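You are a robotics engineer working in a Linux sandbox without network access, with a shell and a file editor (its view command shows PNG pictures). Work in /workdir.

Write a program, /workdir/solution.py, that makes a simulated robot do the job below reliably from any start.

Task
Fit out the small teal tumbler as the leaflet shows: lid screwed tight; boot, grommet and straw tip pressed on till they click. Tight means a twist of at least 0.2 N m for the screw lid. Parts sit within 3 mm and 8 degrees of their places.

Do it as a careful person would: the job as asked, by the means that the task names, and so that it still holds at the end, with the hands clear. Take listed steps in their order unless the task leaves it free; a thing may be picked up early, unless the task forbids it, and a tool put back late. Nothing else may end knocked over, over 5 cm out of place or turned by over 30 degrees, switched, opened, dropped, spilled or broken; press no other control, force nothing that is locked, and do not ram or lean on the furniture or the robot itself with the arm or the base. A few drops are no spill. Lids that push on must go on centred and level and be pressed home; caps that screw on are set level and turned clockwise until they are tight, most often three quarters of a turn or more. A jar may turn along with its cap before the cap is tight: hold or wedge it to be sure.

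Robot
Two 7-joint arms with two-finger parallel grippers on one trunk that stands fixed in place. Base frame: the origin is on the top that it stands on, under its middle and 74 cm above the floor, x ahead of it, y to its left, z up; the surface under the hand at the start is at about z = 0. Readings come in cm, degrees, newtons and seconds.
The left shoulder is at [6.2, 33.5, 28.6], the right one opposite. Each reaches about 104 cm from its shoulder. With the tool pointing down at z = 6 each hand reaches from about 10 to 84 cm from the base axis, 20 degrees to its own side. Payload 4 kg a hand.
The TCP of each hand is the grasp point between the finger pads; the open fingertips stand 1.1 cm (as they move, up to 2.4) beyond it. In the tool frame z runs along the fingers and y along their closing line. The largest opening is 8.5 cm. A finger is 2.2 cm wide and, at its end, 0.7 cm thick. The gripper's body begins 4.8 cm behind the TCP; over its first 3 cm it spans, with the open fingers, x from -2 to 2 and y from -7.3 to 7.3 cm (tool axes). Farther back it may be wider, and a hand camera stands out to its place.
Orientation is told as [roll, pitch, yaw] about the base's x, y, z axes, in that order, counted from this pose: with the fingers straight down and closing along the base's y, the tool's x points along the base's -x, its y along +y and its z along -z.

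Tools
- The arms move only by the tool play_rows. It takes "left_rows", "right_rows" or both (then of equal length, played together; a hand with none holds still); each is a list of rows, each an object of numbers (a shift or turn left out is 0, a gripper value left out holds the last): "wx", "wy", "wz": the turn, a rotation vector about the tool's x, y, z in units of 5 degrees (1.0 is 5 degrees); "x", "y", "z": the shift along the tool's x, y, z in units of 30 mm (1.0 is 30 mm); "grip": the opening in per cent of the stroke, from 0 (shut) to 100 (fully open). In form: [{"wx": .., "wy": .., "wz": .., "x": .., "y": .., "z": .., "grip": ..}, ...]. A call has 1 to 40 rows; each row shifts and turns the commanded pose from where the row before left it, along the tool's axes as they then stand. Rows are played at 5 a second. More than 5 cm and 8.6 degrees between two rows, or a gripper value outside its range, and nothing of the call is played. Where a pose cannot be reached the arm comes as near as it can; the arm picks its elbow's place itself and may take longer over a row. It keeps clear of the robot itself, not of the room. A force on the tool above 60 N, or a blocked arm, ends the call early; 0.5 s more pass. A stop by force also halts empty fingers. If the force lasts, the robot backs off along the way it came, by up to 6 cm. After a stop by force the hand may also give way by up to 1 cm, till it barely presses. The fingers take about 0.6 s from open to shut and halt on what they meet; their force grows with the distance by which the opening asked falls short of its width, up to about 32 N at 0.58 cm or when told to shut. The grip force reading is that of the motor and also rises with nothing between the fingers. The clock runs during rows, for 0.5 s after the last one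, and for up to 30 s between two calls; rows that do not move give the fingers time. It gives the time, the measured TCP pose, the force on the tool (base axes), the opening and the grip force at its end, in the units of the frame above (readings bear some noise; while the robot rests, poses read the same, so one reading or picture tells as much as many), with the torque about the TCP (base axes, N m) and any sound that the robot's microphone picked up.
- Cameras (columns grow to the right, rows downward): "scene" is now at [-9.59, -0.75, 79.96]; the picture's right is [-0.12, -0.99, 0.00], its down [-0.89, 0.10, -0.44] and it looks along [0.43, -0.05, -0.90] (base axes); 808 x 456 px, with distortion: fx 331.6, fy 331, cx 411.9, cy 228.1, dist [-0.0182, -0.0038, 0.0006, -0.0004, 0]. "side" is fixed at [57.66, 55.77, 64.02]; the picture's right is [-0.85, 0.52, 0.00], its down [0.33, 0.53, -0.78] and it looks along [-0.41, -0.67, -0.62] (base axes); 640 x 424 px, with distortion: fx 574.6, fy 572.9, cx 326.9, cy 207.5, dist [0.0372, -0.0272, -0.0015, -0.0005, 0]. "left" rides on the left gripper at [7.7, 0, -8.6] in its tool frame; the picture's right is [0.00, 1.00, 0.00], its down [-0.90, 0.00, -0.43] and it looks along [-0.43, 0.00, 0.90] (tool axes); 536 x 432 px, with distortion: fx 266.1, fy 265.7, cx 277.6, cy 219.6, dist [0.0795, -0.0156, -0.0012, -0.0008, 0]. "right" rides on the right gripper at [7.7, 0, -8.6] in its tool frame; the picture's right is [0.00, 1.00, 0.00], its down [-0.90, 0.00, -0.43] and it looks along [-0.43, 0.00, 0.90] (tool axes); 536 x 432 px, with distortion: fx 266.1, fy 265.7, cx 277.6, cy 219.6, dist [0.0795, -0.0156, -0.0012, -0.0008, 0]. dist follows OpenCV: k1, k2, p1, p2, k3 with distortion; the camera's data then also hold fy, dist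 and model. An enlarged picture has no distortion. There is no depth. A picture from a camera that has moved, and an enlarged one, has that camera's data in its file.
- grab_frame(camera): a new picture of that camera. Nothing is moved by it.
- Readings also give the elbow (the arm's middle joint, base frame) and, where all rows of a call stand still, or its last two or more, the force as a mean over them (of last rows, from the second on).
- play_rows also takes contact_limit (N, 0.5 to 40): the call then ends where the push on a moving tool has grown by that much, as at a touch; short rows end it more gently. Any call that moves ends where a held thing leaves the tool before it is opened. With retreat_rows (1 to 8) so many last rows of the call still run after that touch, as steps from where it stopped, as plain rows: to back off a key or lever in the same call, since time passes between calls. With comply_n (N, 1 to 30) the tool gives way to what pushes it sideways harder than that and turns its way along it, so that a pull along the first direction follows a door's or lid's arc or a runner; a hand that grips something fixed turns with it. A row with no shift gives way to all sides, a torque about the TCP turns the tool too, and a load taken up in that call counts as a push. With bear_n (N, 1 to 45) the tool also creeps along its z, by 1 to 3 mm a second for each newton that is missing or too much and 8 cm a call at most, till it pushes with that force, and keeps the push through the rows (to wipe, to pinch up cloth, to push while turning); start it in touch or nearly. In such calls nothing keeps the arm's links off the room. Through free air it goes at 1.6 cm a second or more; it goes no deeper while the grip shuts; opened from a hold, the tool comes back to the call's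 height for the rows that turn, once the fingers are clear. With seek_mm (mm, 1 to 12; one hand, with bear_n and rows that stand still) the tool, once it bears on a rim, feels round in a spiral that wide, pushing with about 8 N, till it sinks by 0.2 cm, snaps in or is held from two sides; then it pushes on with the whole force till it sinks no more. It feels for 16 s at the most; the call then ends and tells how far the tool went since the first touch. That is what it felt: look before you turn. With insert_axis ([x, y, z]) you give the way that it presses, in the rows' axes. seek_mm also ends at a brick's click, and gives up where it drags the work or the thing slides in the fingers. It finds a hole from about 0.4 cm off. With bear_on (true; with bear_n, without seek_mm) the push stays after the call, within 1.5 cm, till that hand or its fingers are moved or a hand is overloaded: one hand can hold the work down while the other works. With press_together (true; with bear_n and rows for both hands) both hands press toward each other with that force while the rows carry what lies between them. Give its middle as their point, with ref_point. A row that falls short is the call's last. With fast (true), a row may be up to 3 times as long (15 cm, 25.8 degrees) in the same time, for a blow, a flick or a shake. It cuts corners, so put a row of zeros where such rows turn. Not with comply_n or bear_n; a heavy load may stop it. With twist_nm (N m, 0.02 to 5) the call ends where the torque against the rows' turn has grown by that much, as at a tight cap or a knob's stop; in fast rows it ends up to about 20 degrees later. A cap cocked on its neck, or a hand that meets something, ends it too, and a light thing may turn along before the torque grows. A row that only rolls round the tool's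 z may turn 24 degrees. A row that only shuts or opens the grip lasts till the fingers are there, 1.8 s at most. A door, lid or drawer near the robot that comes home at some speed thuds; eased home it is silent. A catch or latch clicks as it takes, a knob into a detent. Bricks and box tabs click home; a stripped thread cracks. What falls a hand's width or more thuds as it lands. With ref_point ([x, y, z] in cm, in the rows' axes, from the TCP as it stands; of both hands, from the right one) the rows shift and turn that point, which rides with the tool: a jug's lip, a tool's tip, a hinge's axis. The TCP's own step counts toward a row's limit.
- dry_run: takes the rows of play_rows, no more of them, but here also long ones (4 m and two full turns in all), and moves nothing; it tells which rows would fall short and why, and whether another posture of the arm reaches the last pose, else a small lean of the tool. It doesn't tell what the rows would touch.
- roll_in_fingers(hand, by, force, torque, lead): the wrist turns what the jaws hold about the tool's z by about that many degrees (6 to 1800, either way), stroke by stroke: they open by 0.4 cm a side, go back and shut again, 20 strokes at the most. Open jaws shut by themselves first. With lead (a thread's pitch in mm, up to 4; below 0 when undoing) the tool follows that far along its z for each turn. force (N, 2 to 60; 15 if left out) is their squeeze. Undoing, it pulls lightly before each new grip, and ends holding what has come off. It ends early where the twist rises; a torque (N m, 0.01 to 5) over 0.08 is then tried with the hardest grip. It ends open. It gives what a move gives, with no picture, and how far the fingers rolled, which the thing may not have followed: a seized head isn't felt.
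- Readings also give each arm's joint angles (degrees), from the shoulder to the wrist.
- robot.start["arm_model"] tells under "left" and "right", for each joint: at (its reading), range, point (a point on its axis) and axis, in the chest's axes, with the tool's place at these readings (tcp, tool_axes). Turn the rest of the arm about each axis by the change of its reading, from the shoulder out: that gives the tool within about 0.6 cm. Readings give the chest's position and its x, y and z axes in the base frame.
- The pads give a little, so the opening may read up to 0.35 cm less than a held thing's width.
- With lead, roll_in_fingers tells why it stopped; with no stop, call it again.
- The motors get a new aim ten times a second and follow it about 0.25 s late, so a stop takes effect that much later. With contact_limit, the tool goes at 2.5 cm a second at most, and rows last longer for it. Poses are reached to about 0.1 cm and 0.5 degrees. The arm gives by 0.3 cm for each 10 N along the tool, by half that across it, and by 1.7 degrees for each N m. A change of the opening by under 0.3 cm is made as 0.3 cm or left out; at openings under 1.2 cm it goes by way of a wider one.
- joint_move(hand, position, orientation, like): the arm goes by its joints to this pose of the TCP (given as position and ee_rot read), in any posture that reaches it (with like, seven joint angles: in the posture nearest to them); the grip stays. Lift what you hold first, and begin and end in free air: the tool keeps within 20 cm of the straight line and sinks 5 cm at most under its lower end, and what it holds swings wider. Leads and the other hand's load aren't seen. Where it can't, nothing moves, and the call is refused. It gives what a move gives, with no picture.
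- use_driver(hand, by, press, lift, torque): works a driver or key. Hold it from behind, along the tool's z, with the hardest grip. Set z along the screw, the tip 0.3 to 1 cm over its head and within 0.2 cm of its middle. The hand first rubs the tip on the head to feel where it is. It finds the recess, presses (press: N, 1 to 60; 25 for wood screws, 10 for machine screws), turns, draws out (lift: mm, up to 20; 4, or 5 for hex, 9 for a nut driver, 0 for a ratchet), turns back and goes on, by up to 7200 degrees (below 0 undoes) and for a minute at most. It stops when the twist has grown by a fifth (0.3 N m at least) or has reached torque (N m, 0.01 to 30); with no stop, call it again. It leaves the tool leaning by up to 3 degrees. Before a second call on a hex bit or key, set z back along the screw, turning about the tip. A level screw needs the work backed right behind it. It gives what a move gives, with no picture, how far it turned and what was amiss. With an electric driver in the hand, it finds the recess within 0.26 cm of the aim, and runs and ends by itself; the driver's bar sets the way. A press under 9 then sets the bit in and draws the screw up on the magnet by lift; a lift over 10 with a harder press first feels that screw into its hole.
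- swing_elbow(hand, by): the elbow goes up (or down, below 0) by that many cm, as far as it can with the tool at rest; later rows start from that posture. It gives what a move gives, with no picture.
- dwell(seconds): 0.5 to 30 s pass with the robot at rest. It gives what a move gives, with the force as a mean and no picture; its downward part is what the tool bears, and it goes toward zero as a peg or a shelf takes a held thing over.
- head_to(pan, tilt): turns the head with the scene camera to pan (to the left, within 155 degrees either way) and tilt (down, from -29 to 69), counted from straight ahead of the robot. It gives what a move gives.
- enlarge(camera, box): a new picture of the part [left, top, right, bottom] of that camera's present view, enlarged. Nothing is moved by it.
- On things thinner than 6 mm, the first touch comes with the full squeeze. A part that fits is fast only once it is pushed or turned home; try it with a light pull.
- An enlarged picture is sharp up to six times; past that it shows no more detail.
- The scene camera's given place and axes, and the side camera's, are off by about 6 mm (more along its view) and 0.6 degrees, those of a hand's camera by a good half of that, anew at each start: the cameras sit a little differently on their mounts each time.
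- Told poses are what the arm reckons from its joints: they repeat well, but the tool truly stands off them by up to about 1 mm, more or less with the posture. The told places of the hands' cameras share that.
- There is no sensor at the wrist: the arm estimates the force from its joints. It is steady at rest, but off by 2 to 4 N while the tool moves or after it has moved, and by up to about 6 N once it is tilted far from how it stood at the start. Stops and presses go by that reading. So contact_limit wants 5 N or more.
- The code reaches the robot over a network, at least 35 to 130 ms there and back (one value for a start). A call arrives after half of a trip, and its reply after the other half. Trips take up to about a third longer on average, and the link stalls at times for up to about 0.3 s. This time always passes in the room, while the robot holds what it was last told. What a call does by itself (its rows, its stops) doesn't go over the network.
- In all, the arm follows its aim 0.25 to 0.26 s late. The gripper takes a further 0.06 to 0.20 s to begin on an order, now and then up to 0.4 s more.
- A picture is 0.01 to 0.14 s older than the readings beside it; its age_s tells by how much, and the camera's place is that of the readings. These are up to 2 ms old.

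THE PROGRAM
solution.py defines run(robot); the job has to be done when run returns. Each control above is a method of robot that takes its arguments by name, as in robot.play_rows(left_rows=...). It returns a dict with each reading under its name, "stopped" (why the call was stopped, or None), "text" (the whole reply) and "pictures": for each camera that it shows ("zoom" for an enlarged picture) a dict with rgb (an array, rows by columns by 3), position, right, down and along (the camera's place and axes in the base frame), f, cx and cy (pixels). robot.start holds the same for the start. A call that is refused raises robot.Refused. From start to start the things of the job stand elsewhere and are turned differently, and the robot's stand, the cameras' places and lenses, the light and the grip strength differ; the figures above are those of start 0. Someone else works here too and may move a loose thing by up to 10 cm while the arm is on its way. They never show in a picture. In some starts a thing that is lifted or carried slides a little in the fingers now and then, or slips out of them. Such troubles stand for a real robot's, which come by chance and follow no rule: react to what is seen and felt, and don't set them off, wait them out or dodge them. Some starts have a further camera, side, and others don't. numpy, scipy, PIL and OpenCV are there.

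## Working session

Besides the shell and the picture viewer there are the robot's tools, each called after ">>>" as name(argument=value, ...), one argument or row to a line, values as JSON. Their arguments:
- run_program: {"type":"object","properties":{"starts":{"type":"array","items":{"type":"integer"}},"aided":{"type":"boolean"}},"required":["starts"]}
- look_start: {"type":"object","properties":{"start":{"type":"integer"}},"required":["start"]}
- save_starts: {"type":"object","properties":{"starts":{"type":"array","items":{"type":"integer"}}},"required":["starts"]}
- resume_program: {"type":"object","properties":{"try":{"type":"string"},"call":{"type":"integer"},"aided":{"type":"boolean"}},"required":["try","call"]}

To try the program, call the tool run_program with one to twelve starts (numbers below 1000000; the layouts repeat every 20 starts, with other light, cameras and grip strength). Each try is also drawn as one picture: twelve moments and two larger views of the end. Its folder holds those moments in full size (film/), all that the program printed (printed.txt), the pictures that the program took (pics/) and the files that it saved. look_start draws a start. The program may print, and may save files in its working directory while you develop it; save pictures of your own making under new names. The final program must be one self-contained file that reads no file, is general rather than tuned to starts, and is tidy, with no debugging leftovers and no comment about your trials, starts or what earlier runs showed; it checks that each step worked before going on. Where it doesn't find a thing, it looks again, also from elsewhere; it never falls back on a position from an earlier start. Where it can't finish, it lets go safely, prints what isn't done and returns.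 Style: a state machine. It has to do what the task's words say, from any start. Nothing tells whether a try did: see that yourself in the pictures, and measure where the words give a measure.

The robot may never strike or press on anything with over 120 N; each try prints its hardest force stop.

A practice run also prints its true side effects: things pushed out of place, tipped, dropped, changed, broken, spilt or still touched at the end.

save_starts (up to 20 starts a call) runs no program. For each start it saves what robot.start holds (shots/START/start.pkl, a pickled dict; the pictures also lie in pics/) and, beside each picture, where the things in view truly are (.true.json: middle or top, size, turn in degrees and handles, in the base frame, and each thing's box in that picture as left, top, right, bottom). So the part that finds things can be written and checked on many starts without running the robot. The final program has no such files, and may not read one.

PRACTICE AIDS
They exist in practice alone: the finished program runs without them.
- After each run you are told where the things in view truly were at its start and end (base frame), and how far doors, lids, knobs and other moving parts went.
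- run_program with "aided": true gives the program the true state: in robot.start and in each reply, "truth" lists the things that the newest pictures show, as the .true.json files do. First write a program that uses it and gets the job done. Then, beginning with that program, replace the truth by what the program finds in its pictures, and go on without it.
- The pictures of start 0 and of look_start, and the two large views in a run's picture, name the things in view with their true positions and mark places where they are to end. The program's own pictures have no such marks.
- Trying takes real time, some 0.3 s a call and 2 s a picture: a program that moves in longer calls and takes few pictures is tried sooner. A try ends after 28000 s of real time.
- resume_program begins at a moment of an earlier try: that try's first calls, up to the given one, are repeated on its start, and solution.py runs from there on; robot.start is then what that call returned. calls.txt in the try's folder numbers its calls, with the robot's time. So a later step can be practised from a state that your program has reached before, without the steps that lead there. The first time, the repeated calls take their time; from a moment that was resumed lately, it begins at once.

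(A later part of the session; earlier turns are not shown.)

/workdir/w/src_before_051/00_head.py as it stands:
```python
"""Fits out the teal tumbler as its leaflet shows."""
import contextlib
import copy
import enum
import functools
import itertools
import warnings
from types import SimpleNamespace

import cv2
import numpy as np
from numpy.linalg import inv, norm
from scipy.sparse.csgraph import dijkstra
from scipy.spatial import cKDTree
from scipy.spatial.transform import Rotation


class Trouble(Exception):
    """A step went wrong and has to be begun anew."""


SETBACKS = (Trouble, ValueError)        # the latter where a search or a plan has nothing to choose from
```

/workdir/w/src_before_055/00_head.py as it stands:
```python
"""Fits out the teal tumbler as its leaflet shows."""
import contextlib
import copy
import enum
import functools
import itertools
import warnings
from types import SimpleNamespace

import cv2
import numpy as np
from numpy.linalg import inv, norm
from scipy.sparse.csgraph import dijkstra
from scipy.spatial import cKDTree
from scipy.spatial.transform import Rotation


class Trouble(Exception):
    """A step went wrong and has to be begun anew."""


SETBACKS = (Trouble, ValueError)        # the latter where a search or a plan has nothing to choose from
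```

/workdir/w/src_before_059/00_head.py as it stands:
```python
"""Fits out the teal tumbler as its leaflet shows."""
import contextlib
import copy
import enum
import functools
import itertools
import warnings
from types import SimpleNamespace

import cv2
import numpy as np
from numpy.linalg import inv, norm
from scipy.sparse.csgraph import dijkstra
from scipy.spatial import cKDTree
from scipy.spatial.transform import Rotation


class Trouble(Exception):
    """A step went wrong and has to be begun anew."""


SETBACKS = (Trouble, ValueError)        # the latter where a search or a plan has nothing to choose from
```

```bash
cd /workdir && cat src/00_head.py src/70_job.py | tail -n +421
```

```text
                return

    def push(self, arm, most):
        """Presses down in small steps till the click comes."""
        for _ in range(24):
            if self.clicked() or arm.reading('force')[2] > most:
                break
            arm.glide(shift(z=-0.12) @ arm.aim)

    def press(self):
        """Presses a push fit home with the fingertips on its top."""
        part = self.part
        opening = max(0., 2 * part.click - PAD_THICKNESS)
        tools = shift(*part.pose[:3, 3]) @ shift(z=part.top + fingertip(opening)) @ turn('z', SPINS) @ HANG
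        runs = shift(z=[2., -1.]) @ tools[:, None]
        solids = self.room.solids(self.room.stack())
        arm, index, joints = best_arm(self.arms, runs, 0 * SPINS, solids, 'press it', travel=1 / 50)
        self.arm = arm
        arm.other.rest()
        arm.grip(opening)
        arm.travel(joints, runs[index, 0])
        arm.glide(runs[index, 1], step=0.2, contact_limit=6)
        self.push(arm, 36.)
        home = arm.pose[2, 3] < self.place[2, 3] + part.top + fingertip(opening) + 0.2
        arm.move(runs[index, 0])
        if not self.clicked():
            self.stripping = home and part.name == 'tip'
            raise Trouble('it does not click')
        part.pose = shift(*part.pose[:2, 3], self.place[2, 3])
        return State.CHECK

    def check(self):
        """Looks whether the part sits as it should."""
        room, part = self.room, self.part
        top = max(part.heights(part.pose).max(), self.place[2, 3] + self.entry)
        self.arm = arm = self.look_down(np.r_[part.pose[:2, 3], top], (5., 8., 12.), part)
        view = arm.look(around(np.r_[part.pose[:2, 3], top - 2], 7. if part.name == 'handle' else 4.5))
        self.see_cup(view, part.figure(), 0.4)
        stem = {'straw': [part], 'tip': [room.named['straw'], part]}.get(part.name)
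        if stem:
            self.see_lean(view, stem, [])
        if part.name in ('straw', 'daisy'):
            self.see_handle()
        if not (self.clicked() and part.click is not None):
            pose = room.look_on_cup(part, view)
            fault = 'it is not seen in its place' if pose is None else self.fault(pose)
            self.unsure = bool(fault) and not self.unsure
            if fault:
                self.complain(fault)
            if self.unsure:
                return State.CHECK
            part.pose = pose
            if pose is None:
                room.placed = None
                return State.SURVEY
            if fault:
                return State.PICK
        if part.click is not None and not self.clicked():
            return State.PRESS
        if part.name == 'lid' and not self.tight:
            return State.RUN_DOWN if part.pose[2, 3] > self.place[2, 3] + 0.2 else State.TIGHTEN
        part.pose = shift(z=self.place[2, 3] - part.pose[2, 3]) @ part.pose
        if not stem:
            part.pose = upright(shift(*self.place[:3, 3] - part.pose[:3, 3]) @ part.pose, self.place[2, 3])
        elif self.pinches < 3 and between(stem[0].pose[:3, 2], UP) > (2.2 if self.pinches or part is stem[0] else 0):
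            return State.STRAIGHTEN
        part.fitted, room.placed = True, None
        return State.NEXT

    def fault(self, pose):
        """What is wrong, if anything, with the part sitting on the tumbler in that pose."""
        part, offset = self.part, pose[:3, 3] - self.place[:3, 3]
        home = self.tight if part.name == 'lid' else part.click is None
        play = {'straw': 2., 'daisy': 0.45, 'tip': 0.7}.get(part.name, 0.28)      # the straw may still lean
        if between(pose[:3, 2], UP) > 7.5:
            return 'it sits askew'
        if offset[2] > (min(play, 0.45) if home else 0.8):
            return 'it sits too high'
        if norm(offset[:2]) > play:
            return 'it sits off centre'
        if part.name == 'daisy' and abs(wrap(azimuth((inv(self.room.named['handle'].pose) @ pose)[:3, 0]), 60)) > 5:
            return 'no petal points along the handle'
        return None

    def straighten(self):
        """Stands the straw upright by two pinches, crosswise and centred on the tumbler's axis."""
        room, part = self.room, self.part
        self.pinches += 1
        height = (17.9 if part.name == 'tip' else 15.6) + fingertip(1.)
        tools = shift(*self.place[:2, 3], height) @ turn('z', SPINS) @ HANG
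        runs = tools[:, None] @ np.array([shift(z=-5.), np.eye(4), turn('z', 90)])
        solids = room.solids(room.stack())
        arm, index, joints = best_arm(self.arms, runs, 0 * SPINS, solids, 'stand the straw upright', travel=1 / 50)
        self.arm = arm
        arm.other.rest()
        arm.grip(4.)
        arm.travel(joints, runs[index, 0])
        seen = []
        for tool in runs[index, 1:]:
            arm.move(shift(z=0.6) @ tool, step=1.)
            self.see_cup(arm.look(around(room.named['grommet'].middle(), 4.)), part.figure(), 0.15)
            seen.append(complex(*self.place[:2, 3]))
        axis = (seen[1] + 1j * seen[0]) / (1 + 1j)      # the camera's error has turned with the hand
        for tool in runs[index, :0:-1]:
            tool[:2, 3] = axis.real, axis.imag
            arm.poise(tool, 1.5 * UP)
            arm.grip(0)
            arm.grip(4.)
        arm.back_off(5)
        for piece in (room.named['straw'], part):
            piece.pose = shift(*self.place[:2, 3], self.place[2, 3] + piece.seat - part.seat)
        return State.CHECK

    # ---- the lid

    def run_down(self):
        """Screws the lid down; the tumbler turns along at the end."""
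        for _ in range(2):
            self.turn_lid(STROKE_ANGLE)
        return State.TIGHTEN

    def turn_lid(self, sweep):
        """Turns the lid clockwise in one stroke of the wrist, bearing on it."""
        lid = self.part
        arm, joints, start = plan_turn(self.room, self.arms, sweep)
        self.arm = arm
        arm.other.rest()
        arm.grip(lid.grasps[0].opening)
        arm.travel(joints, start)
        self.onto_lid(arm)
        arm.take(lid, lid.grasps[0], inv(arm.pose) @ lid.pose)
        arm.play([{'wz': 2.}] * int(sweep / 10), bear_n=8)
        arm.aim = arm.pose
        lid.pose = shift(z=max(-LID_START / 2, self.place[2, 3] - lid.pose[2, 3])) @ lid.pose
        arm.let_go()
        arm.back_off(3.5)

    def onto_lid(self, arm):
        """Looks at the lid from just above it and comes down round it."""
        lid = self.part
        fit = refit(lid, lid.pose, [arm.look(around(lid.middle(), 4.))], (.4, .4, .05, .5, .5, 0.), tries=2000)
        if fit.merit < 0.35:
            raise Trouble('the tumbler is not where it was')
        self.room.move_cup(shift(*fit.step[:2]))
        goal = arm.aim @ shift(z=3.5)
        goal[:2, 3] = lid.pose[:2, 3]
        arm.move(goal @ shift(z=-2.5))
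        arm.move(goal, step=0.5, contact_limit=7)

    def see_handle(self):
        """Finds where the handle points, as it may have turned."""
        room, handle = self.room, self.room.named['handle']
        top = max(part.heights(part.pose).max() for part in room.stack())
        for _ in range(3):
            arm = self.look_down(np.r_[handle.pose[:2, 3], top], (5., 8., 12.), handle)
            view = arm.look(around(handle.pose[:3, 3] - 2 * UP, 7.5))
            aside = room.cup_shift(view, self.part.figure(), 0.4)
            pose = aim_bow(handle, aside @ handle.pose, view, room.screens([handle]))
            if pose is not None:
                handle.pose = shift(*handle.pose[:3, 3]) @ turn('z', azimuth(pose[:3, 0]))
                return
            handle.pose = handle.pose @ turn('z', 120)
        raise Trouble('the handle is not in sight')

    def tighten(self):
        """One hand steadies the tumbler while the other twists the lid tight."""
        room, lid, sweep = self.room, self.part, 48.
        self.see_handle()
        plan = plan_tightening(room, self.arms, sweep)
        if plan is None:
            self.complain('the handle is in the way of a steadying hand')
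            self.turn_lid(70.)
            return State.TIGHTEN
        holder, turner = plan.holder, plan.holder.other
        turner.rest()
        holder.grip(7.8)
        holder.travel(plan.clasp_joints, plan.clasp[0])
        turner.grip(lid.grasps[0].opening)
        turner.travel(plan.twist_joints, plan.twist[0])
        before = lid.pose[:3, 3]
        self.onto_lid(turner)
        clasp = shift(*lid.pose[:3, 3] - before) @ plan.clasp
        holder.move(clasp[0])
        holder.move(clasp[-1], step=0.5, contact_limit=8)
        if abs(holder.grip(0) - 5.7) > 0.5:
            raise Trouble('the steadying hand missed the tumbler')
        start = turner.aim
        for _ in range(12):
            turner.take(lid, lid.grasps[0], inv(turner.pose) @ lid.pose)
            self.tight = bool(turner.play([{'wz': 0.4}] * int(sweep / 2 - 6), twist_nm=TWISTS[0])['stopped'])
            if self.tight:
                turner.play([{'wz': 0.4}] * 6, twist_nm=TWISTS[1])
            turner.aim = turner.pose
            turner.let_go()
            if self.tight:
                break
            turner.move(start)
        holder.grip(7.8)
        holder.back_off(7)
        turner.back_off(4)
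        turner.rest()
        holder.rest()
        if not self.tight:
            raise Trouble('it does not get tight')
        lid.pose = shift(*lid.pose[:2, 3], self.place[2, 3])
        return State.CHECK

    # ---- when something has gone wrong

    def strip(self):
        """Takes the topmost part off again: the tip clicks on one end of the straw only."""
        self.part = part = self.room.placed = self.room.stack()[-1]
        part.fitted = False
        self.place, self.entry = socket(self.room, part)
        if part.name == 'straw':
            part.pose, self.stripping = part.pose @ part.flip, False
        return State.PICK

    def lay_down(self):
        self.part.troubles += 1
        self.put_down(self.arm)
        return State.NEXT

    def put_down(self, arm):
        """Puts the held part down at a free place."""
        arm.other.rest()
        joints, (above, down) = plan_lay(self.room, arm)
        arm.travel(joints, above)
        arm.feel(down, 0.25)
        arm.part.pose = arm.pose @ arm.hold
        arm.part.mark(arm.part.pose)
        arm.let_go()
        arm.back_off(5)

    def recover(self):
        """Frees the hands, so that the table can be looked at afresh."""
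        room = self.room
        for arm in self.arms:
            arm.aim = arm.pose
            if arm.part and not room.placed:
                self.feel_for_part(arm)
            if room.placed or not (arm.part and arm.holds()):
                arm.part = None
                arm.grip(max(arm.opening + 1.8, 3.))
        for arm in sorted(self.arms, key=lambda arm: arm.part is not None):
            arm.retreat()
        return State.SURVEY if all(arm.camera for arm in self.arms) else State.PREPARE

    def feel_for_part(self, arm):
        """Shuts the fingers; if they are empty, the part counts as dropped where they are."""
        part = arm.part
        arm.grip(0)
        if not arm.holds():
            part.pose = None
            part.mark(arm.pose @ arm.hold)
            if self.room.fitted() and norm(part.foot[:2] - self.room.named['boot'].pose[:2, 3]) < 2.5:
                self.suspect_on_cup()

    def give_up(self):
        """Puts down whatever the hands hold."""
        for arm in self.arms * 3:
            with contextlib.suppress(*SETBACKS):
                self.recover()
                if arm.part:
                    self.put_down(arm)
        return State.FINISH

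    def finish(self):
        for arm in self.arms * 2:
            with contextlib.suppress(*SETBACKS):
                arm.rest()
        return State.END


def run(robot):
    Job(robot).run()
```

>>> run_program(
  starts=[775,776,777,778,779,780,781,782,783,784,785,786],
)

```text
start 775: the program ran to its end; ended at 746 s after 467 calls; force stops 0; side effects: none; picture: runs/074_start775/film.png
truly, at the start (base frame, cm): silicone boot middle [23.5, 1.7, 1.3], turned -112.0 degrees; ring handle middle [26.7, 14.2, 5.9], turned -82.0 degrees; seal ring middle [25.8, 24.1, 2.9], turned -82.0 degrees; drinking straw middle [33.8, -23.5, 9.1], turned -94.0 degrees; daisy topper middle [23.2, -18.2, 3.2], turned -94.0 degrees; small teal tumbler middle [36.1, 19.7, 4.6], turned 91.0 degrees; screw lid middle [36.2, -11.9, 2.8], turned 176.0 degrees; straw grommet middle [22.9, -5.7, 0.8], turned 177.0 degrees; straw tip middle [22.8, -23.7, 3.9], turned -94.0 degrees; tumbler leaflet middle [56.0, -0.6, 13.3], turned -89.0 degrees; cup parts board middle [32.1, 18.7, 4.6], turned -82.0 degrees; mica tub middle [61.5, -62.0, 3.5], turned -74.0 degrees; lid parts board middle [29.2, -18.6, 1.7], turned -94.0 degrees
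truly, at the end (base frame, cm): silicone boot middle [32.8, 2.9, 1.3], turned -129.0 degrees; ring handle middle [31.3, 2.7, 8.4], turned -167.0 degrees; seal ring middle [32.9, 2.9, 12.9], turned -127.0 degrees; drinking straw middle [32.8, 3.0, 10.1], turned -123.0 degrees; daisy topper middle [32.8, 2.9, 15.3], turned -47.0 degrees; small teal tumbler middle [32.8, 2.9, 6.8], turned -167.0 degrees; screw lid middle [32.8, 2.9, 12.8], turned 73.0 degrees; straw grommet middle [32.8, 2.9, 14.0], turned 90.0 degrees; straw tip middle [32.8, 2.9, 19.3], turned -128.0 degrees
The tumbler is fitted out.

start 776: the program ran to its end; ended at 723 s after 451 calls; force stops 0; side effects: none; picture: runs/074_start776/film.png
truly, at the start (base frame, cm): silicone boot middle [25.0, -3.6, 1.3], turned -81.0 degrees; ring handle middle [22.5, 20.0, 5.9], turned -117.0 degrees; seal ring middle [27.4, 28.6, 2.9], turned -117.0 degrees; drinking straw middle [33.2, -23.3, 9.1], turned -89.0 degrees; daisy topper middle [22.2, -19.0, 3.2], turned -89.0 degrees; small teal tumbler middle [33.3, 14.3, 4.6], turned -22.0 degrees; screw lid middle [34.2, -11.9, 2.8], turned 17.0 degrees; straw grommet middle [22.1, -13.5, 2.0], turned -89.0 degrees; straw tip middle [22.3, -24.5, 3.9], turned -89.0 degrees; tumbler leaflet middle [56.4, -4.3, 13.3], turned -92.0 degrees; cup parts board middle [29.5, 20.6, 4.6], turned -117.0 degrees; mica tub middle [61.5, -62.0, 3.5], turned -74.0 degrees; lid parts board middle [28.2, -18.9, 1.7], turned -89.0 degrees
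truly, at the end (base frame, cm): silicone boot middle [25.4, -3.7, 1.3], turned -127.0 degrees; ring handle middle [24.0, -4.1, 8.4], turned -165.0 degrees; seal ring middle [25.4, -3.7, 12.9], turned 154.0 degrees; drinking straw middle [25.4, -3.8, 10.1], turned -16.0 degrees; daisy topper middle [25.5, -3.7, 15.3], turned -104.0 degrees; small teal tumbler middle [25.4, -3.7, 6.8], turned -14.0 degrees; screw lid middle [25.4, -3.7, 12.8], turned -56.0 degrees; straw grommet middle [25.4, -3.7, 14.0], turned -79.0 degrees; straw tip middle [25.5, -3.7, 19.3], turned -131.0 degrees
grommet: the right hand fell short: stopped in row 5 (right hand): the held thing left the tool; the commanded pose is now the measured one
The tumbler is fitted out.

start 777: the program ran to its end; ended at 796 s after 484 calls; force stops 0; side effects: none; picture: runs/074_start777/film.png
truly, at the start (base frame, cm): silicone boot middle [29.3, -2.1, 1.3], turned -122.0 degrees; ring handle middle [27.8, 13.0, 5.9], turned -82.0 degrees; seal ring middle [26.9, 22.9, 2.9], turned -82.0 degrees; drinking straw middle [40.0, -23.5, 9.1], turned -82.0 degrees; daisy topper middle [28.5, -20.6, 3.2], turned -82.0 degrees; small teal tumbler middle [42.6, 11.1, 4.6], turned 29.0 degrees; screw lid middle [35.3, -24.4, 2.8], turned -87.0 degrees; straw grommet middle [27.7, -15.1, 2.0], turned -82.0 degrees; straw tip middle [29.3, -26.0, 3.9], turned -82.0 degrees; tumbler leaflet middle [61.9, 1.8, 13.3], turned -90.0 degrees; lid parts board middle [34.4, -19.7, 1.7], turned -82.0 degrees; cup parts board middle [33.3, 17.5, 4.6], turned -82.0 degrees; mica tub middle [66.5, -62.0, 3.5], turned -74.0 degrees
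truly, at the end (base frame, cm): silicone boot middle [29.9, -2.1, 1.3], turned -172.0 degrees; ring handle middle [28.4, -2.3, 8.4], turned -170.0 degrees; seal ring middle [29.8, -2.1, 12.9], turned -115.0 degrees; drinking straw middle [29.9, -2.1, 10.1], turned -84.0 degrees; daisy topper middle [29.8, -2.1, 15.3], turned -110.0 degrees; small teal tumbler middle [29.9, -2.1, 6.8], turned -135.0 degrees; screw lid middle [29.9, -2.1, 12.8], turned 152.0 degrees; straw grommet middle [29.9, -2.1, 14.0], turned -32.0 degrees; straw tip middle [29.9, -2.1, 19.3], turned -116.0 degrees
The tumbler is fitted out.

start 778: the program ran to its end; ended at 711 s after 429 calls; force stops 0; side effects: none; picture: runs/074_start778/film.png
truly, at the start (base frame, cm): silicone boot middle [30.8, -1.5, 1.3], turned -94.0 degrees; ring handle middle [31.5, 11.0, 5.9], turned -86.0 degrees; seal ring middle [31.3, 20.9, 2.9], turned -86.0 degrees; drinking straw middle [35.6, -28.8, 9.1], turned -105.0 degrees; daisy topper middle [26.2, -21.6, 3.2], turned -105.0 degrees; small teal tumbler middle [41.3, 12.0, 4.6], turned -70.0 degrees; screw lid middle [34.7, -17.6, 2.8], turned 107.0 degrees; straw grommet middle [27.7, -16.3, 2.0], turned -105.0 degrees; straw tip middle [24.7, -26.9, 3.9], turned -105.0 degrees; tumbler leaflet middle [60.8, -6.3, 13.3], turned -91.0 degrees; lid parts board middle [32.0, -23.2, 1.7], turned -105.0 degrees; cup parts board middle [37.2, 15.1, 4.6], turned -86.0 degrees
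truly, at the end (base frame, cm): silicone boot middle [31.3, -2.2, 1.3], turned -141.0 degrees; ring handle middle [29.9, -2.5, 8.4], turned -167.0 degrees; seal ring middle [31.3, -2.2, 12.9], turned -161.0 degrees; drinking straw middle [31.3, -2.1, 10.1], turned -60.0 degrees; daisy topper middle [31.4, -2.2, 15.3], turned -107.0 degrees; small teal tumbler middle [31.3, -2.2, 6.8], turned -163.0 degrees; screw lid middle [31.3, -2.2, 12.8], turned -41.0 degrees; straw grommet middle [31.3, -2.2, 14.0], turned -122.0 degrees; straw tip middle [31.4, -2.2, 19.3], turned -121.0 degrees
The tumbler is fitted out.

start 779: the program ran to its end; ended at 725 s after 445 calls; force stops 0; side effects: none; picture: runs/074_start779/film.png
truly, at the start (base frame, cm): silicone boot middle [25.6, -1.2, 1.3], turned -61.0 degrees; ring handle middle [21.0, 18.7, 5.9], turned -102.0 degrees; seal ring middle [23.6, 28.3, 2.9], turned -102.0 degrees; drinking straw middle [34.3, -23.5, 9.1], turned -89.0 degrees; daisy topper middle [23.2, -19.2, 3.2], turned -89.0 degrees; small teal tumbler middle [33.9, 14.5, 4.6], turned -57.0 degrees; screw lid middle [31.6, -11.9, 2.8], turned 166.0 degrees; straw grommet middle [23.1, -13.7, 2.0], turned -89.0 degrees; straw tip middle [23.3, -24.7, 3.9], turned -89.0 degrees; tumbler leaflet middle [54.3, 1.4, 13.3], turned -84.0 degrees; lid parts board middle [29.2, -19.1, 1.7], turned -89.0 degrees; cup parts board middle [27.6, 21.1, 4.6], turned -102.0 degrees
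truly, at the end (base frame, cm): silicone boot middle [26.1, -1.2, 1.3], turned -108.0 degrees; ring handle middle [24.6, -1.5, 8.4], turned -167.0 degrees; seal ring middle [26.1, -1.2, 12.9], turned -97.0 degrees; drinking straw middle [26.1, -1.2, 10.1], turned -79.0 degrees; daisy topper middle [26.0, -1.2, 15.3], turned -108.0 degrees; small teal tumbler middle [26.1, -1.2, 6.8], turned -91.0 degrees; screw lid middle [26.1, -1.2, 12.8], turned 29.0 degrees; straw grommet middle [26.1, -1.2, 14.0], turned -87.0 degrees; straw tip middle [26.1, -1.2, 19.3], turned -132.0 degrees
The tumbler is fitted out.

start 780: the program ran to its end; ended at 712 s after 424 calls; force stops 0; side effects: none; picture: runs/074_start780/film.png
truly, at the start (base frame, cm): silicone boot middle [21.5, -1.5, 1.3], turned -82.0 degrees; ring handle middle [23.3, 15.6, 5.9], turned -69.0 degrees; seal ring middle [20.3, 25.0, 2.9], turned -69.0 degrees; drinking straw middle [32.9, -24.4, 9.1], turned -108.0 degrees; daisy topper middle [23.8, -16.8, 3.2], turned -108.0 degrees; small teal tumbler middle [35.5, 17.6, 4.6], turned -57.0 degrees; screw lid middle [32.1, -15.8, 2.8], turned -73.0 degrees; straw grommet middle [25.4, -11.6, 2.0], turned -108.0 degrees; straw tip middle [22.1, -22.1, 3.9], turned -108.0 degrees; tumbler leaflet middle [54.3, -0.3, 13.3], turned -91.0 degrees; lid parts board middle [29.5, -18.6, 1.7], turned -108.0 degrees; cup parts board middle [27.6, 21.1, 4.6], turned -69.0 degrees
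truly, at the end (base frame, cm): silicone boot middle [21.7, -1.7, 1.3], turned -126.0 degrees; ring handle middle [20.3, -2.0, 8.4], turned -167.0 degrees; seal ring middle [21.8, -1.7, 12.9], turned -94.0 degrees; drinking straw middle [21.7, -1.8, 10.1], turned -17.0 degrees; daisy topper middle [21.7, -1.8, 15.3], turned -107.0 degrees; small teal tumbler middle [21.7, -1.7, 6.8], turned -168.0 degrees; screw lid middle [21.7, -1.7, 12.8], turned -146.0 degrees; straw grommet middle [21.7, -1.7, 14.0], turned -92.0 degrees; straw tip middle [21.7, -1.7, 19.4], turned -155.0 degrees
The tumbler is fitted out.

start 781: the program ran to its end; ended at 669 s after 414 calls; force stops 0; side effects: none; picture: runs/074_start781/film.png
truly, at the start (base frame, cm): silicone boot middle [25.3, 5.5, 1.3], turned -111.0 degrees; ring handle middle [24.3, 23.9, 5.9], turned -94.0 degrees; seal ring middle [25.5, 33.8, 2.9], turned -94.0 degrees; drinking straw middle [29.7, -18.2, 9.1], turned -106.0 degrees; daisy topper middle [20.4, -10.9, 3.2], turned -106.0 degrees; small teal tumbler middle [38.4, 32.6, 4.6], turned -98.0 degrees; screw lid middle [28.3, -9.7, 2.8], turned -141.0 degrees; straw grommet middle [21.9, -5.6, 2.0], turned -106.0 degrees; straw tip middle [18.9, -16.2, 3.9], turned -106.0 degrees; tumbler leaflet middle [54.2, 3.2, 13.3], turned -92.0 degrees; lid parts board middle [26.2, -12.5, 1.7], turned -106.0 degrees; cup parts board middle [30.5, 27.1, 4.6], turned -94.0 degrees
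truly, at the end (base frame, cm): silicone boot middle [25.4, 5.8, 1.3], turned -153.0 degrees; ring handle middle [24.1, 5.3, 8.4], turned -162.0 degrees; seal ring middle [25.4, 5.9, 12.9], turned 163.0 degrees; drinking straw middle [25.5, 5.8, 10.1], turned -31.0 degrees; daisy topper middle [25.4, 5.8, 15.3], turned -99.0 degrees; small teal tumbler middle [25.4, 5.8, 6.8], turned 17.0 degrees; screw lid middle [25.4, 5.8, 12.8], turned 41.0 degrees; straw grommet middle [25.4, 5.8, 14.0], turned -151.0 degrees; straw tip middle [25.5, 5.8, 19.3], turned -43.0 degrees
The tumbler is fitted out.

start 782: the program ran to its end; ended at 814 s after 500 calls; force stops 1, the hardest at 60 N; side effects: none; picture: runs/074_start782/film.png
truly, at the start (base frame, cm): silicone boot middle [27.3, -13.4, 1.3], turned -86.0 degrees; ring handle middle [26.4, 9.2, 5.9], turned -98.0 degrees; seal ring middle [28.3, 19.0, 2.9], turned -98.0 degrees; drinking straw middle [39.5, -34.4, 9.1], turned -87.0 degrees; daisy topper middle [28.3, -30.6, 3.2], turned -87.0 degrees; small teal tumbler middle [40.0, 1.9, 4.6], turned -100.0 degrees; screw lid middle [36.7, -21.4, 2.8], turned -123.0 degrees; straw grommet middle [27.9, -25.1, 2.0], turned -87.0 degrees; straw tip middle [28.6, -36.1, 3.9], turned -87.0 degrees; tumbler leaflet middle [59.0, -11.0, 13.3], turned -90.0 degrees; cup parts board middle [32.9, 12.0, 4.6], turned -98.0 degrees; mica tub middle [66.5, -72.0, 3.5], turned -74.0 degrees; lid parts board middle [34.2, -30.2, 1.7], turned -87.0 degrees
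truly, at the end (base frame, cm): silicone boot middle [27.7, -13.9, 1.3], turned -132.0 degrees; ring handle middle [26.2, -14.3, 8.4], turned -166.0 degrees; seal ring middle [27.6, -13.9, 12.9], turned -155.0 degrees; drinking straw middle [27.7, -13.9, 10.1], turned -57.0 degrees; daisy topper middle [27.7, -14.0, 15.3], turned -106.0 degrees; small teal tumbler middle [27.7, -13.9, 6.8], turned -67.0 degrees; screw lid middle [27.7, -13.9, 12.8], turned 87.0 degrees; straw grommet middle [27.7, -13.9, 14.0], turned -74.0 degrees; straw tip middle [27.7, -14.0, 19.4], turned -102.0 degrees
tip: the tip is not seen in the fingers
tip: it is not seen in its place
tip: it is not seen in its place
The tumbler is fitted out.

start 783: the program ran to its end; ended at 729 s after 445 calls; force stops 0; side effects: none; picture: runs/074_start783/film.png
truly, at the start (base frame, cm): silicone boot middle [18.8, -4.2, 1.3], turned -89.0 degrees; ring handle middle [20.4, 12.2, 5.9], turned -86.0 degrees; seal ring middle [20.2, 22.1, 2.9], turned -86.0 degrees; drinking straw middle [28.6, -28.1, 9.1], turned -106.0 degrees; daisy topper middle [19.2, -20.8, 3.2], turned -106.0 degrees; small teal tumbler middle [35.3, 10.7, 4.6], turned -6.0 degrees; screw lid middle [36.0, -15.6, 2.2], turned -9.0 degrees; straw grommet middle [20.7, -15.5, 2.0], turned -106.0 degrees; straw tip middle [17.7, -26.1, 3.9], turned -106.0 degrees; tumbler leaflet middle [51.0, -2.0, 13.3], turned -92.0 degrees; cup parts board middle [26.1, 16.3, 4.6], turned -86.0 degrees; mica tub middle [56.5, -67.0, 3.5], turned -74.0 degrees; lid parts board middle [25.0, -22.5, 1.7], turned -106.0 degrees
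truly, at the end (base frame, cm): silicone boot middle [19.1, -4.3, 1.3], turned -134.0 degrees; ring handle middle [17.7, -4.7, 8.4], turned -167.0 degrees; seal ring middle [19.1, -4.3, 12.9], turned -75.0 degrees; drinking straw middle [19.0, -4.3, 10.1], turned -120.0 degrees; daisy topper middle [19.0, -4.3, 15.3], turned -106.0 degrees; small teal tumbler middle [19.1, -4.3, 6.8], turned -175.0 degrees; screw lid middle [19.1, -4.3, 12.8], turned -142.0 degrees; straw grommet middle [19.1, -4.3, 14.0], turned -90.0 degrees; straw tip middle [19.0, -4.3, 19.4], turned -131.0 degrees
The tumbler is fitted out.

start 784: the program ran to its end; ended at 1180 s after 600 calls; force stops 0; side effects: none; picture: runs/074_start784/film.png
truly, at the start (base frame, cm): silicone boot middle [24.0, -10.7, 1.3], turned -70.0 degrees; ring handle middle [23.5, 5.2, 5.9], turned -87.0 degrees; seal ring middle [23.5, 15.1, 2.9], turned -87.0 degrees; drinking straw middle [34.9, -33.9, 9.1], turned -85.0 degrees; daisy topper middle [23.6, -30.3, 3.2], turned -85.0 degrees; small teal tumbler middle [32.6, 11.7, 4.6], turned -78.0 degrees; screw lid middle [31.8, -19.8, 2.4], turned 68.0 degrees; straw grommet middle [25.7, -19.9, 0.8], turned -159.0 degrees; straw tip middle [24.0, -35.8, 3.9], turned -85.0 degrees; tumbler leaflet middle [53.2, -10.2, 13.3], turned -91.0 degrees; mica tub middle [61.5, -72.0, 3.5], turned -75.0 degrees; cup parts board middle [29.3, 9.1, 4.6], turned -87.0 degrees; lid parts board middle [29.5, -29.8, 1.7], turned -85.0 degrees
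truly, at the end (base frame, cm): silicone boot middle [24.4, -11.2, 1.3], turned -114.0 degrees; ring handle middle [22.9, -11.6, 8.4], turned -166.0 degrees; seal ring middle [24.3, -11.3, 12.9], turned -161.0 degrees; drinking straw middle [24.3, -11.2, 10.1], turned -72.0 degrees; daisy topper middle [24.4, -11.3, 15.3], turned -105.0 degrees; small teal tumbler middle [24.4, -11.2, 6.8], turned -177.0 degrees; screw lid middle [24.4, -11.2, 12.8], turned -140.0 degrees; straw grommet middle [24.4, -11.2, 14.0], turned 132.0 degrees; straw tip middle [24.4, -11.2, 19.3], turned -31.0 degrees
grommet: the left hand fell short: stopped in row 5 (left hand): the force on the tool changed by as much as was asked; the commanded pose now lies on the row's line, as far along as the tool got
grommet: no hand can take it where it lies
grommet: no hand can get at it
grommet: no hand can take it where it lies
grommet: no hand can get at it
grommet: the left hand fell short: stopped in row 5 (left hand): the force on the tool changed by as much as was asked; the commanded pose now lies on the row's line, as far along as the tool got
daisy: it is not where it was seen
The tumbler is fitted out.

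start 785: the program ran to its end; ended at 754 s after 452 calls; force stops 0; side effects: none; picture: runs/074_start785/film.png
truly, at the start (base frame, cm): silicone boot middle [23.6, -3.1, 1.3], turned -78.0 degrees; ring handle middle [22.9, 13.4, 5.9], turned -89.0 degrees; seal ring middle [23.1, 23.3, 2.9], turned -89.0 degrees; drinking straw middle [32.5, -26.0, 9.1], turned -98.0 degrees; daisy topper middle [22.2, -20.0, 3.2], turned -98.0 degrees; small teal tumbler middle [32.0, 22.1, 4.6], turned -40.0 degrees; screw lid middle [34.2, -13.4, 2.8], turned 58.0 degrees; straw grommet middle [23.0, -14.5, 2.0], turned -98.0 degrees; straw tip middle [21.4, -25.4, 3.9], turned -98.0 degrees; tumbler leaflet middle [53.7, -3.3, 13.3], turned -85.0 degrees; mica tub middle [61.5, -62.0, 3.5], turned -74.0 degrees; cup parts board middle [28.8, 17.2, 4.6], turned -89.0 degrees; lid parts board middle [28.2, -20.8, 1.7], turned -98.0 degrees
truly, at the end (base frame, cm): silicone boot middle [23.8, -3.2, 1.3], turned -121.0 degrees; ring handle middle [22.5, -3.8, 8.4], turned -152.0 degrees; seal ring middle [23.8, -3.1, 12.9], turned -90.0 degrees; drinking straw middle [23.7, -3.2, 10.1], turned -8.0 degrees; daisy topper middle [23.8, -3.2, 15.3], turned -92.0 degrees; small teal tumbler middle [23.8, -3.2, 6.8], turned -176.0 degrees; screw lid middle [23.8, -3.2, 12.8], turned -43.0 degrees; straw grommet middle [23.8, -3.2, 14.0], turned -103.0 degrees; straw tip middle [23.9, -3.2, 19.4], turned -61.0 degrees
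The tumbler is fitted out.

start 786: the program ran to its end; ended at 770 s after 461 calls; force stops 0; side effects: none; picture: runs/074_start786/film.png
truly, at the start (base frame, cm): silicone boot middle [21.7, -7.6, 1.3], turned -69.0 degrees; ring handle middle [23.1, 10.5, 5.9], turned -80.0 degrees; seal ring middle [21.9, 20.4, 2.9], turned -80.0 degrees; drinking straw middle [33.7, -30.0, 9.1], turned -89.0 degrees; daisy topper middle [22.6, -25.8, 3.2], turned -89.0 degrees; small teal tumbler middle [33.4, 12.0, 4.6], turned 23.0 degrees; screw lid middle [30.1, -22.4, 2.8], turned -62.0 degrees; straw grommet middle [22.4, -20.3, 2.0], turned -89.0 degrees; straw tip middle [22.7, -31.3, 3.9], turned -89.0 degrees; tumbler leaflet middle [52.8, -10.6, 13.3], turned -90.0 degrees; cup parts board middle [28.4, 15.2, 4.6], turned -80.0 degrees; lid parts board middle [28.6, -25.6, 1.7], turned -89.0 degrees; mica tub middle [61.5, -67.0, 3.5], turned -75.0 degrees
truly, at the end (base frame, cm): silicone boot middle [29.0, -10.6, 1.3], turned -120.0 degrees; ring handle middle [27.5, -10.8, 8.4], turned -170.0 degrees; seal ring middle [28.9, -10.6, 12.9], turned -82.0 degrees; drinking straw middle [29.0, -10.5, 10.1], turned -28.0 degrees; daisy topper middle [29.0, -10.5, 15.3], turned -51.0 degrees; small teal tumbler middle [29.0, -10.6, 6.8], turned -88.0 degrees; screw lid middle [29.0, -10.6, 12.8], turned 179.0 degrees; straw grommet middle [29.0, -10.6, 14.0], turned -59.0 degrees; straw tip middle [29.0, -10.5, 19.3], turned -102.0 degrees
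boot: it lies elsewhere
tumbler: the tumbler is not seen in the fingers
The tumbler is fitted out.
```

```bash
cd /workdir && ls runs/074_start782 | head; grep -n -i "stopp\|force" runs/074_start782/calls.txt | head -20; sed -n 1,3p runs/074_start782/calls.txt | cut -c1-300; cat runs/074_start782/printed.txt
```

```text
calls.txt
film
film.png
pics
printed.txt
solution.py
1 2.6 s joint_move
2 4.9 s joint_move
3 7.3 s joint_move
tip: the tip is not seen in the fingers
tip: it is not seen in its place
tip: it is not seen in its place
The tumbler is fitted out.
```

View /workdir/runs/074_start784/film.png

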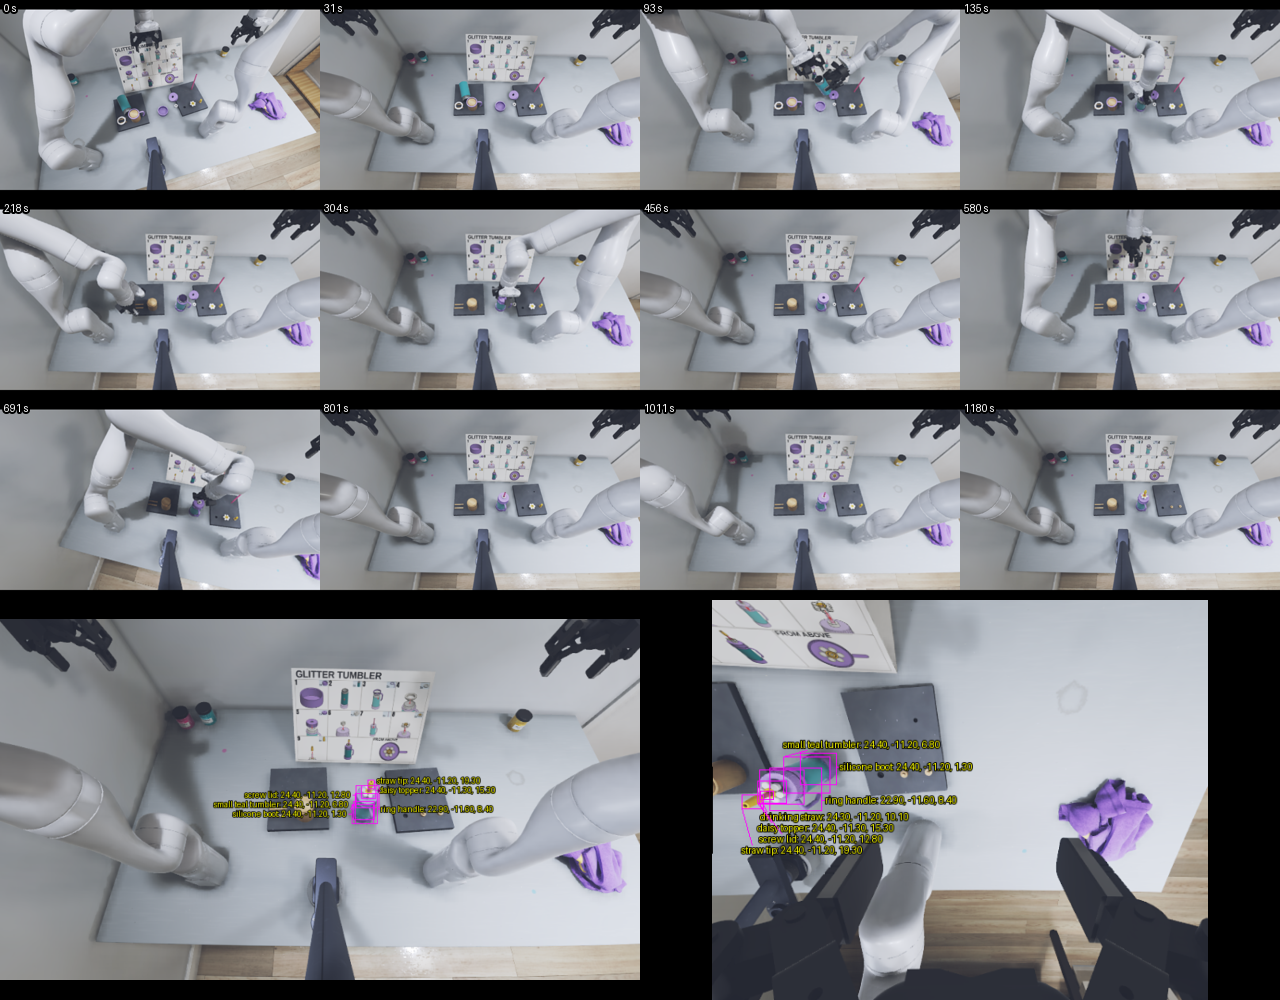

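```bash
cd /workdir && awk 'NR>=385' runs/074_start782/calls.txt | cut -c1-110 | paste -sd'|' | fold -w 4000; ls runs/074_start782/pics | grep png | tail -40 | paste -sd' '; cat w/zp.py | head -30
```

```text
385 636.9 s joint_move|386 639.2 s joint_move|387 641.5 s joint_move|388 643.9 s joint_move|389 646.3 s joint_move|390 647.0 s play_rows|391 647.1 s enlarge|392 648.0 s enlarge|393 650.8 s play_rows|394 653.8 s joint_move|395 655.0 s joint_move|396 655.0 s enlarge|397 656.1 s play_rows|398 658.2 s play_rows|399 659.2 s play_rows|400 661.6 s play_rows|401 662.8 s joint_move|402 665.1 s joint_move|403 666.1 s play_rows|404 666.1 s enlarge|405 667.1 s play_rows|406 668.0 s play_rows|407 669.2 s play_rows|408 672.4 s joint_move|409 675.3 s joint_move|410 676.4 s head_to|411 676.4 s grab_frame|412 676.5 s enlarge|413 677.0 s enlarge|414 677.0 s enlarge|415 677.2 s enlarge|416 677.3 s enlarge|417 686.3 s joint_move|418 688.4 s joint_move|419 690.0 s play_rows|420 690.0 s enlarge|421 692.1 s joint_move|422 692.8 s play_rows|423 692.9 s enlarge|424 696.0 s joint_move|425 698.1 s joint_move|426 699.3 s head_to|427 699.3 s grab_frame|428 699.4 s enlarge|429 699.7 s enlarge|430 699.8 s enlarge|431 699.9 s enlarge|432 700.0 s enlarge|433 710.4 s joint_move|434 713.1 s joint_move|435 715.8 s joint_move|436 716.6 s play_rows|437 716.7 s enlarge|438 717.4 s enlarge|439 720.0 s play_rows|440 722.3 s joint_move|441 722.4 s enlarge|442 723.4 s play_rows|443 725.6 s play_rows|444 726.7 s play_rows|445 729.3 s play_rows|446 731.7 s joint_move|447 732.8 s play_rows|448 732.9 s enlarge|449 734.2 s play_rows|450 734.5 s enlarge|451 735.6 s play_rows|452 736.6 s play_rows|453 737.6 s play_rows|454 738.5 s play_rows|455 740.4 s play_rows|456 741.5 s play_rows|457 742.5 s play_rows|458 743.5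 s play_rows|459 744.4 s play_rows|460 745.4 s play_rows|461 746.3 s play_rows|462 747.7 s play_rows|463 749.3 s play_rows|464 752.3 s joint_move|465 754.8 s joint_move|466 757.4 s joint_move|467 760.0 s joint_move|468 762.4 s joint_move|469 764.8 s joint_move|470 767.2 s joint_move|471 768.0 s play_rows|472 768.1 s enlarge|473 770.8 s joint_move|474 773.3 s joint_move|475 775.7 s joint_move|476 778.1 s joint_move|477 779.2 s play_rows|478 781.6 s joint_move|479 783.8 s joint_move|480 785.6 s play_rows|481 785.6 s enlarge|482 789.1 s play_rows|483 789.2 s enlarge|484 790.3 s play_rows|485 791.2 s play_rows|486 792.2 s play_rows|487 793.3 s play_rows|488 794.5 s play_rows|489 797.9 s play_rows|490 798.8 s play_rows|491 799.8 s play_rows|492 800.9 s play_rows|493 802.1 s play_rows|494 803.6 s play_rows|495 806.4 s joint_move|496 808.6 s joint_move|497 809.7 s play_rows|498 809.8 s enlarge|499 812.2 s joint_move|500 814.3 s joint_move
345_zoom.png 350_zoom.png 357_zoom.png 359_zoom.png 372_zoom.png 382_zoom.png 386_zoom.png 387_zoom.png 390_zoom.png 400_zoom.png 402_zoom.png 421_zoom.png 429_zoom.png 438_zoom.png 439_zoom.png 443_zoom.png 451_zoom.png 459_scene.png 460_zoom.png 461_zoom.png 462_zoom.png 463_zoom.png 464_zoom.png 468_zoom.png 471_zoom.png 475_scene.png 476_zoom.png 477_zoom.png 478_zoom.png 479_zoom.png 480_zoom.png 485_zoom.png 486_zoom.png 489_zoom.png 496_zoom.png 498_zoom.png 521_zoom.png 531_zoom.png 533_zoom.png 548_zoom.png
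"""zp.py cols W RUN from to [skip scene]: zoom pictures of a try by call number"""
import sys, glob, json, cv2, numpy as np
cols, W, run, a, b = int(sys.argv[1]), int(sys.argv[2]), sys.argv[3], int(sys.argv[4]), int(sys.argv[5])
d = sorted(glob.glob(f'/workdir/runs/{run}*'))[0]
calls = [int(l.split()[0]) for l in open(d + '/calls.txt') if 'enlarge' in l]
pics = sorted(glob.glob(d + '/pics/*_zoom.png'), key=lambda f: int(f.split('/')[-1].split('_')[0]))
ims = []
for c, p in zip(calls, pics):
    if not a <= c <= b: continue
    j = json.load(open(p[:-3] + 'json'))
    if len(sys.argv) > 6 and j['position'][2] > 42: continue
    im = cv2.imread(p); H = int(W * .8); s = min(W / im.shape[1], H / im.shape[0]); im = cv2.resize(im, None, fx=s, fy=s, interpolation=cv2.INTER_AREA)
    o = np.zeros((H, W, 3), np.uint8); o[:im.shape[0], :im.shape[1]] = im[:H, :W]
    cv2.putText(o, f"{c} {np.round(j['position']).astype(int).tolist()}", (3, 14), 0, .45, (0, 0, 255), 1); ims.append(o)
while len(ims) % cols: ims.append(np.zeros_like(ims[0]))
cv2.imwrite('/workdir/w/m.png', np.vstack([np.hstack(ims[i:i + cols]) for i in range(0, len(ims), cols)])); print(len(ims))
```

```bash
cd /workdir && python3 w/zp.py 4 320 074_start782 390 500 s
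```

```text
16
```

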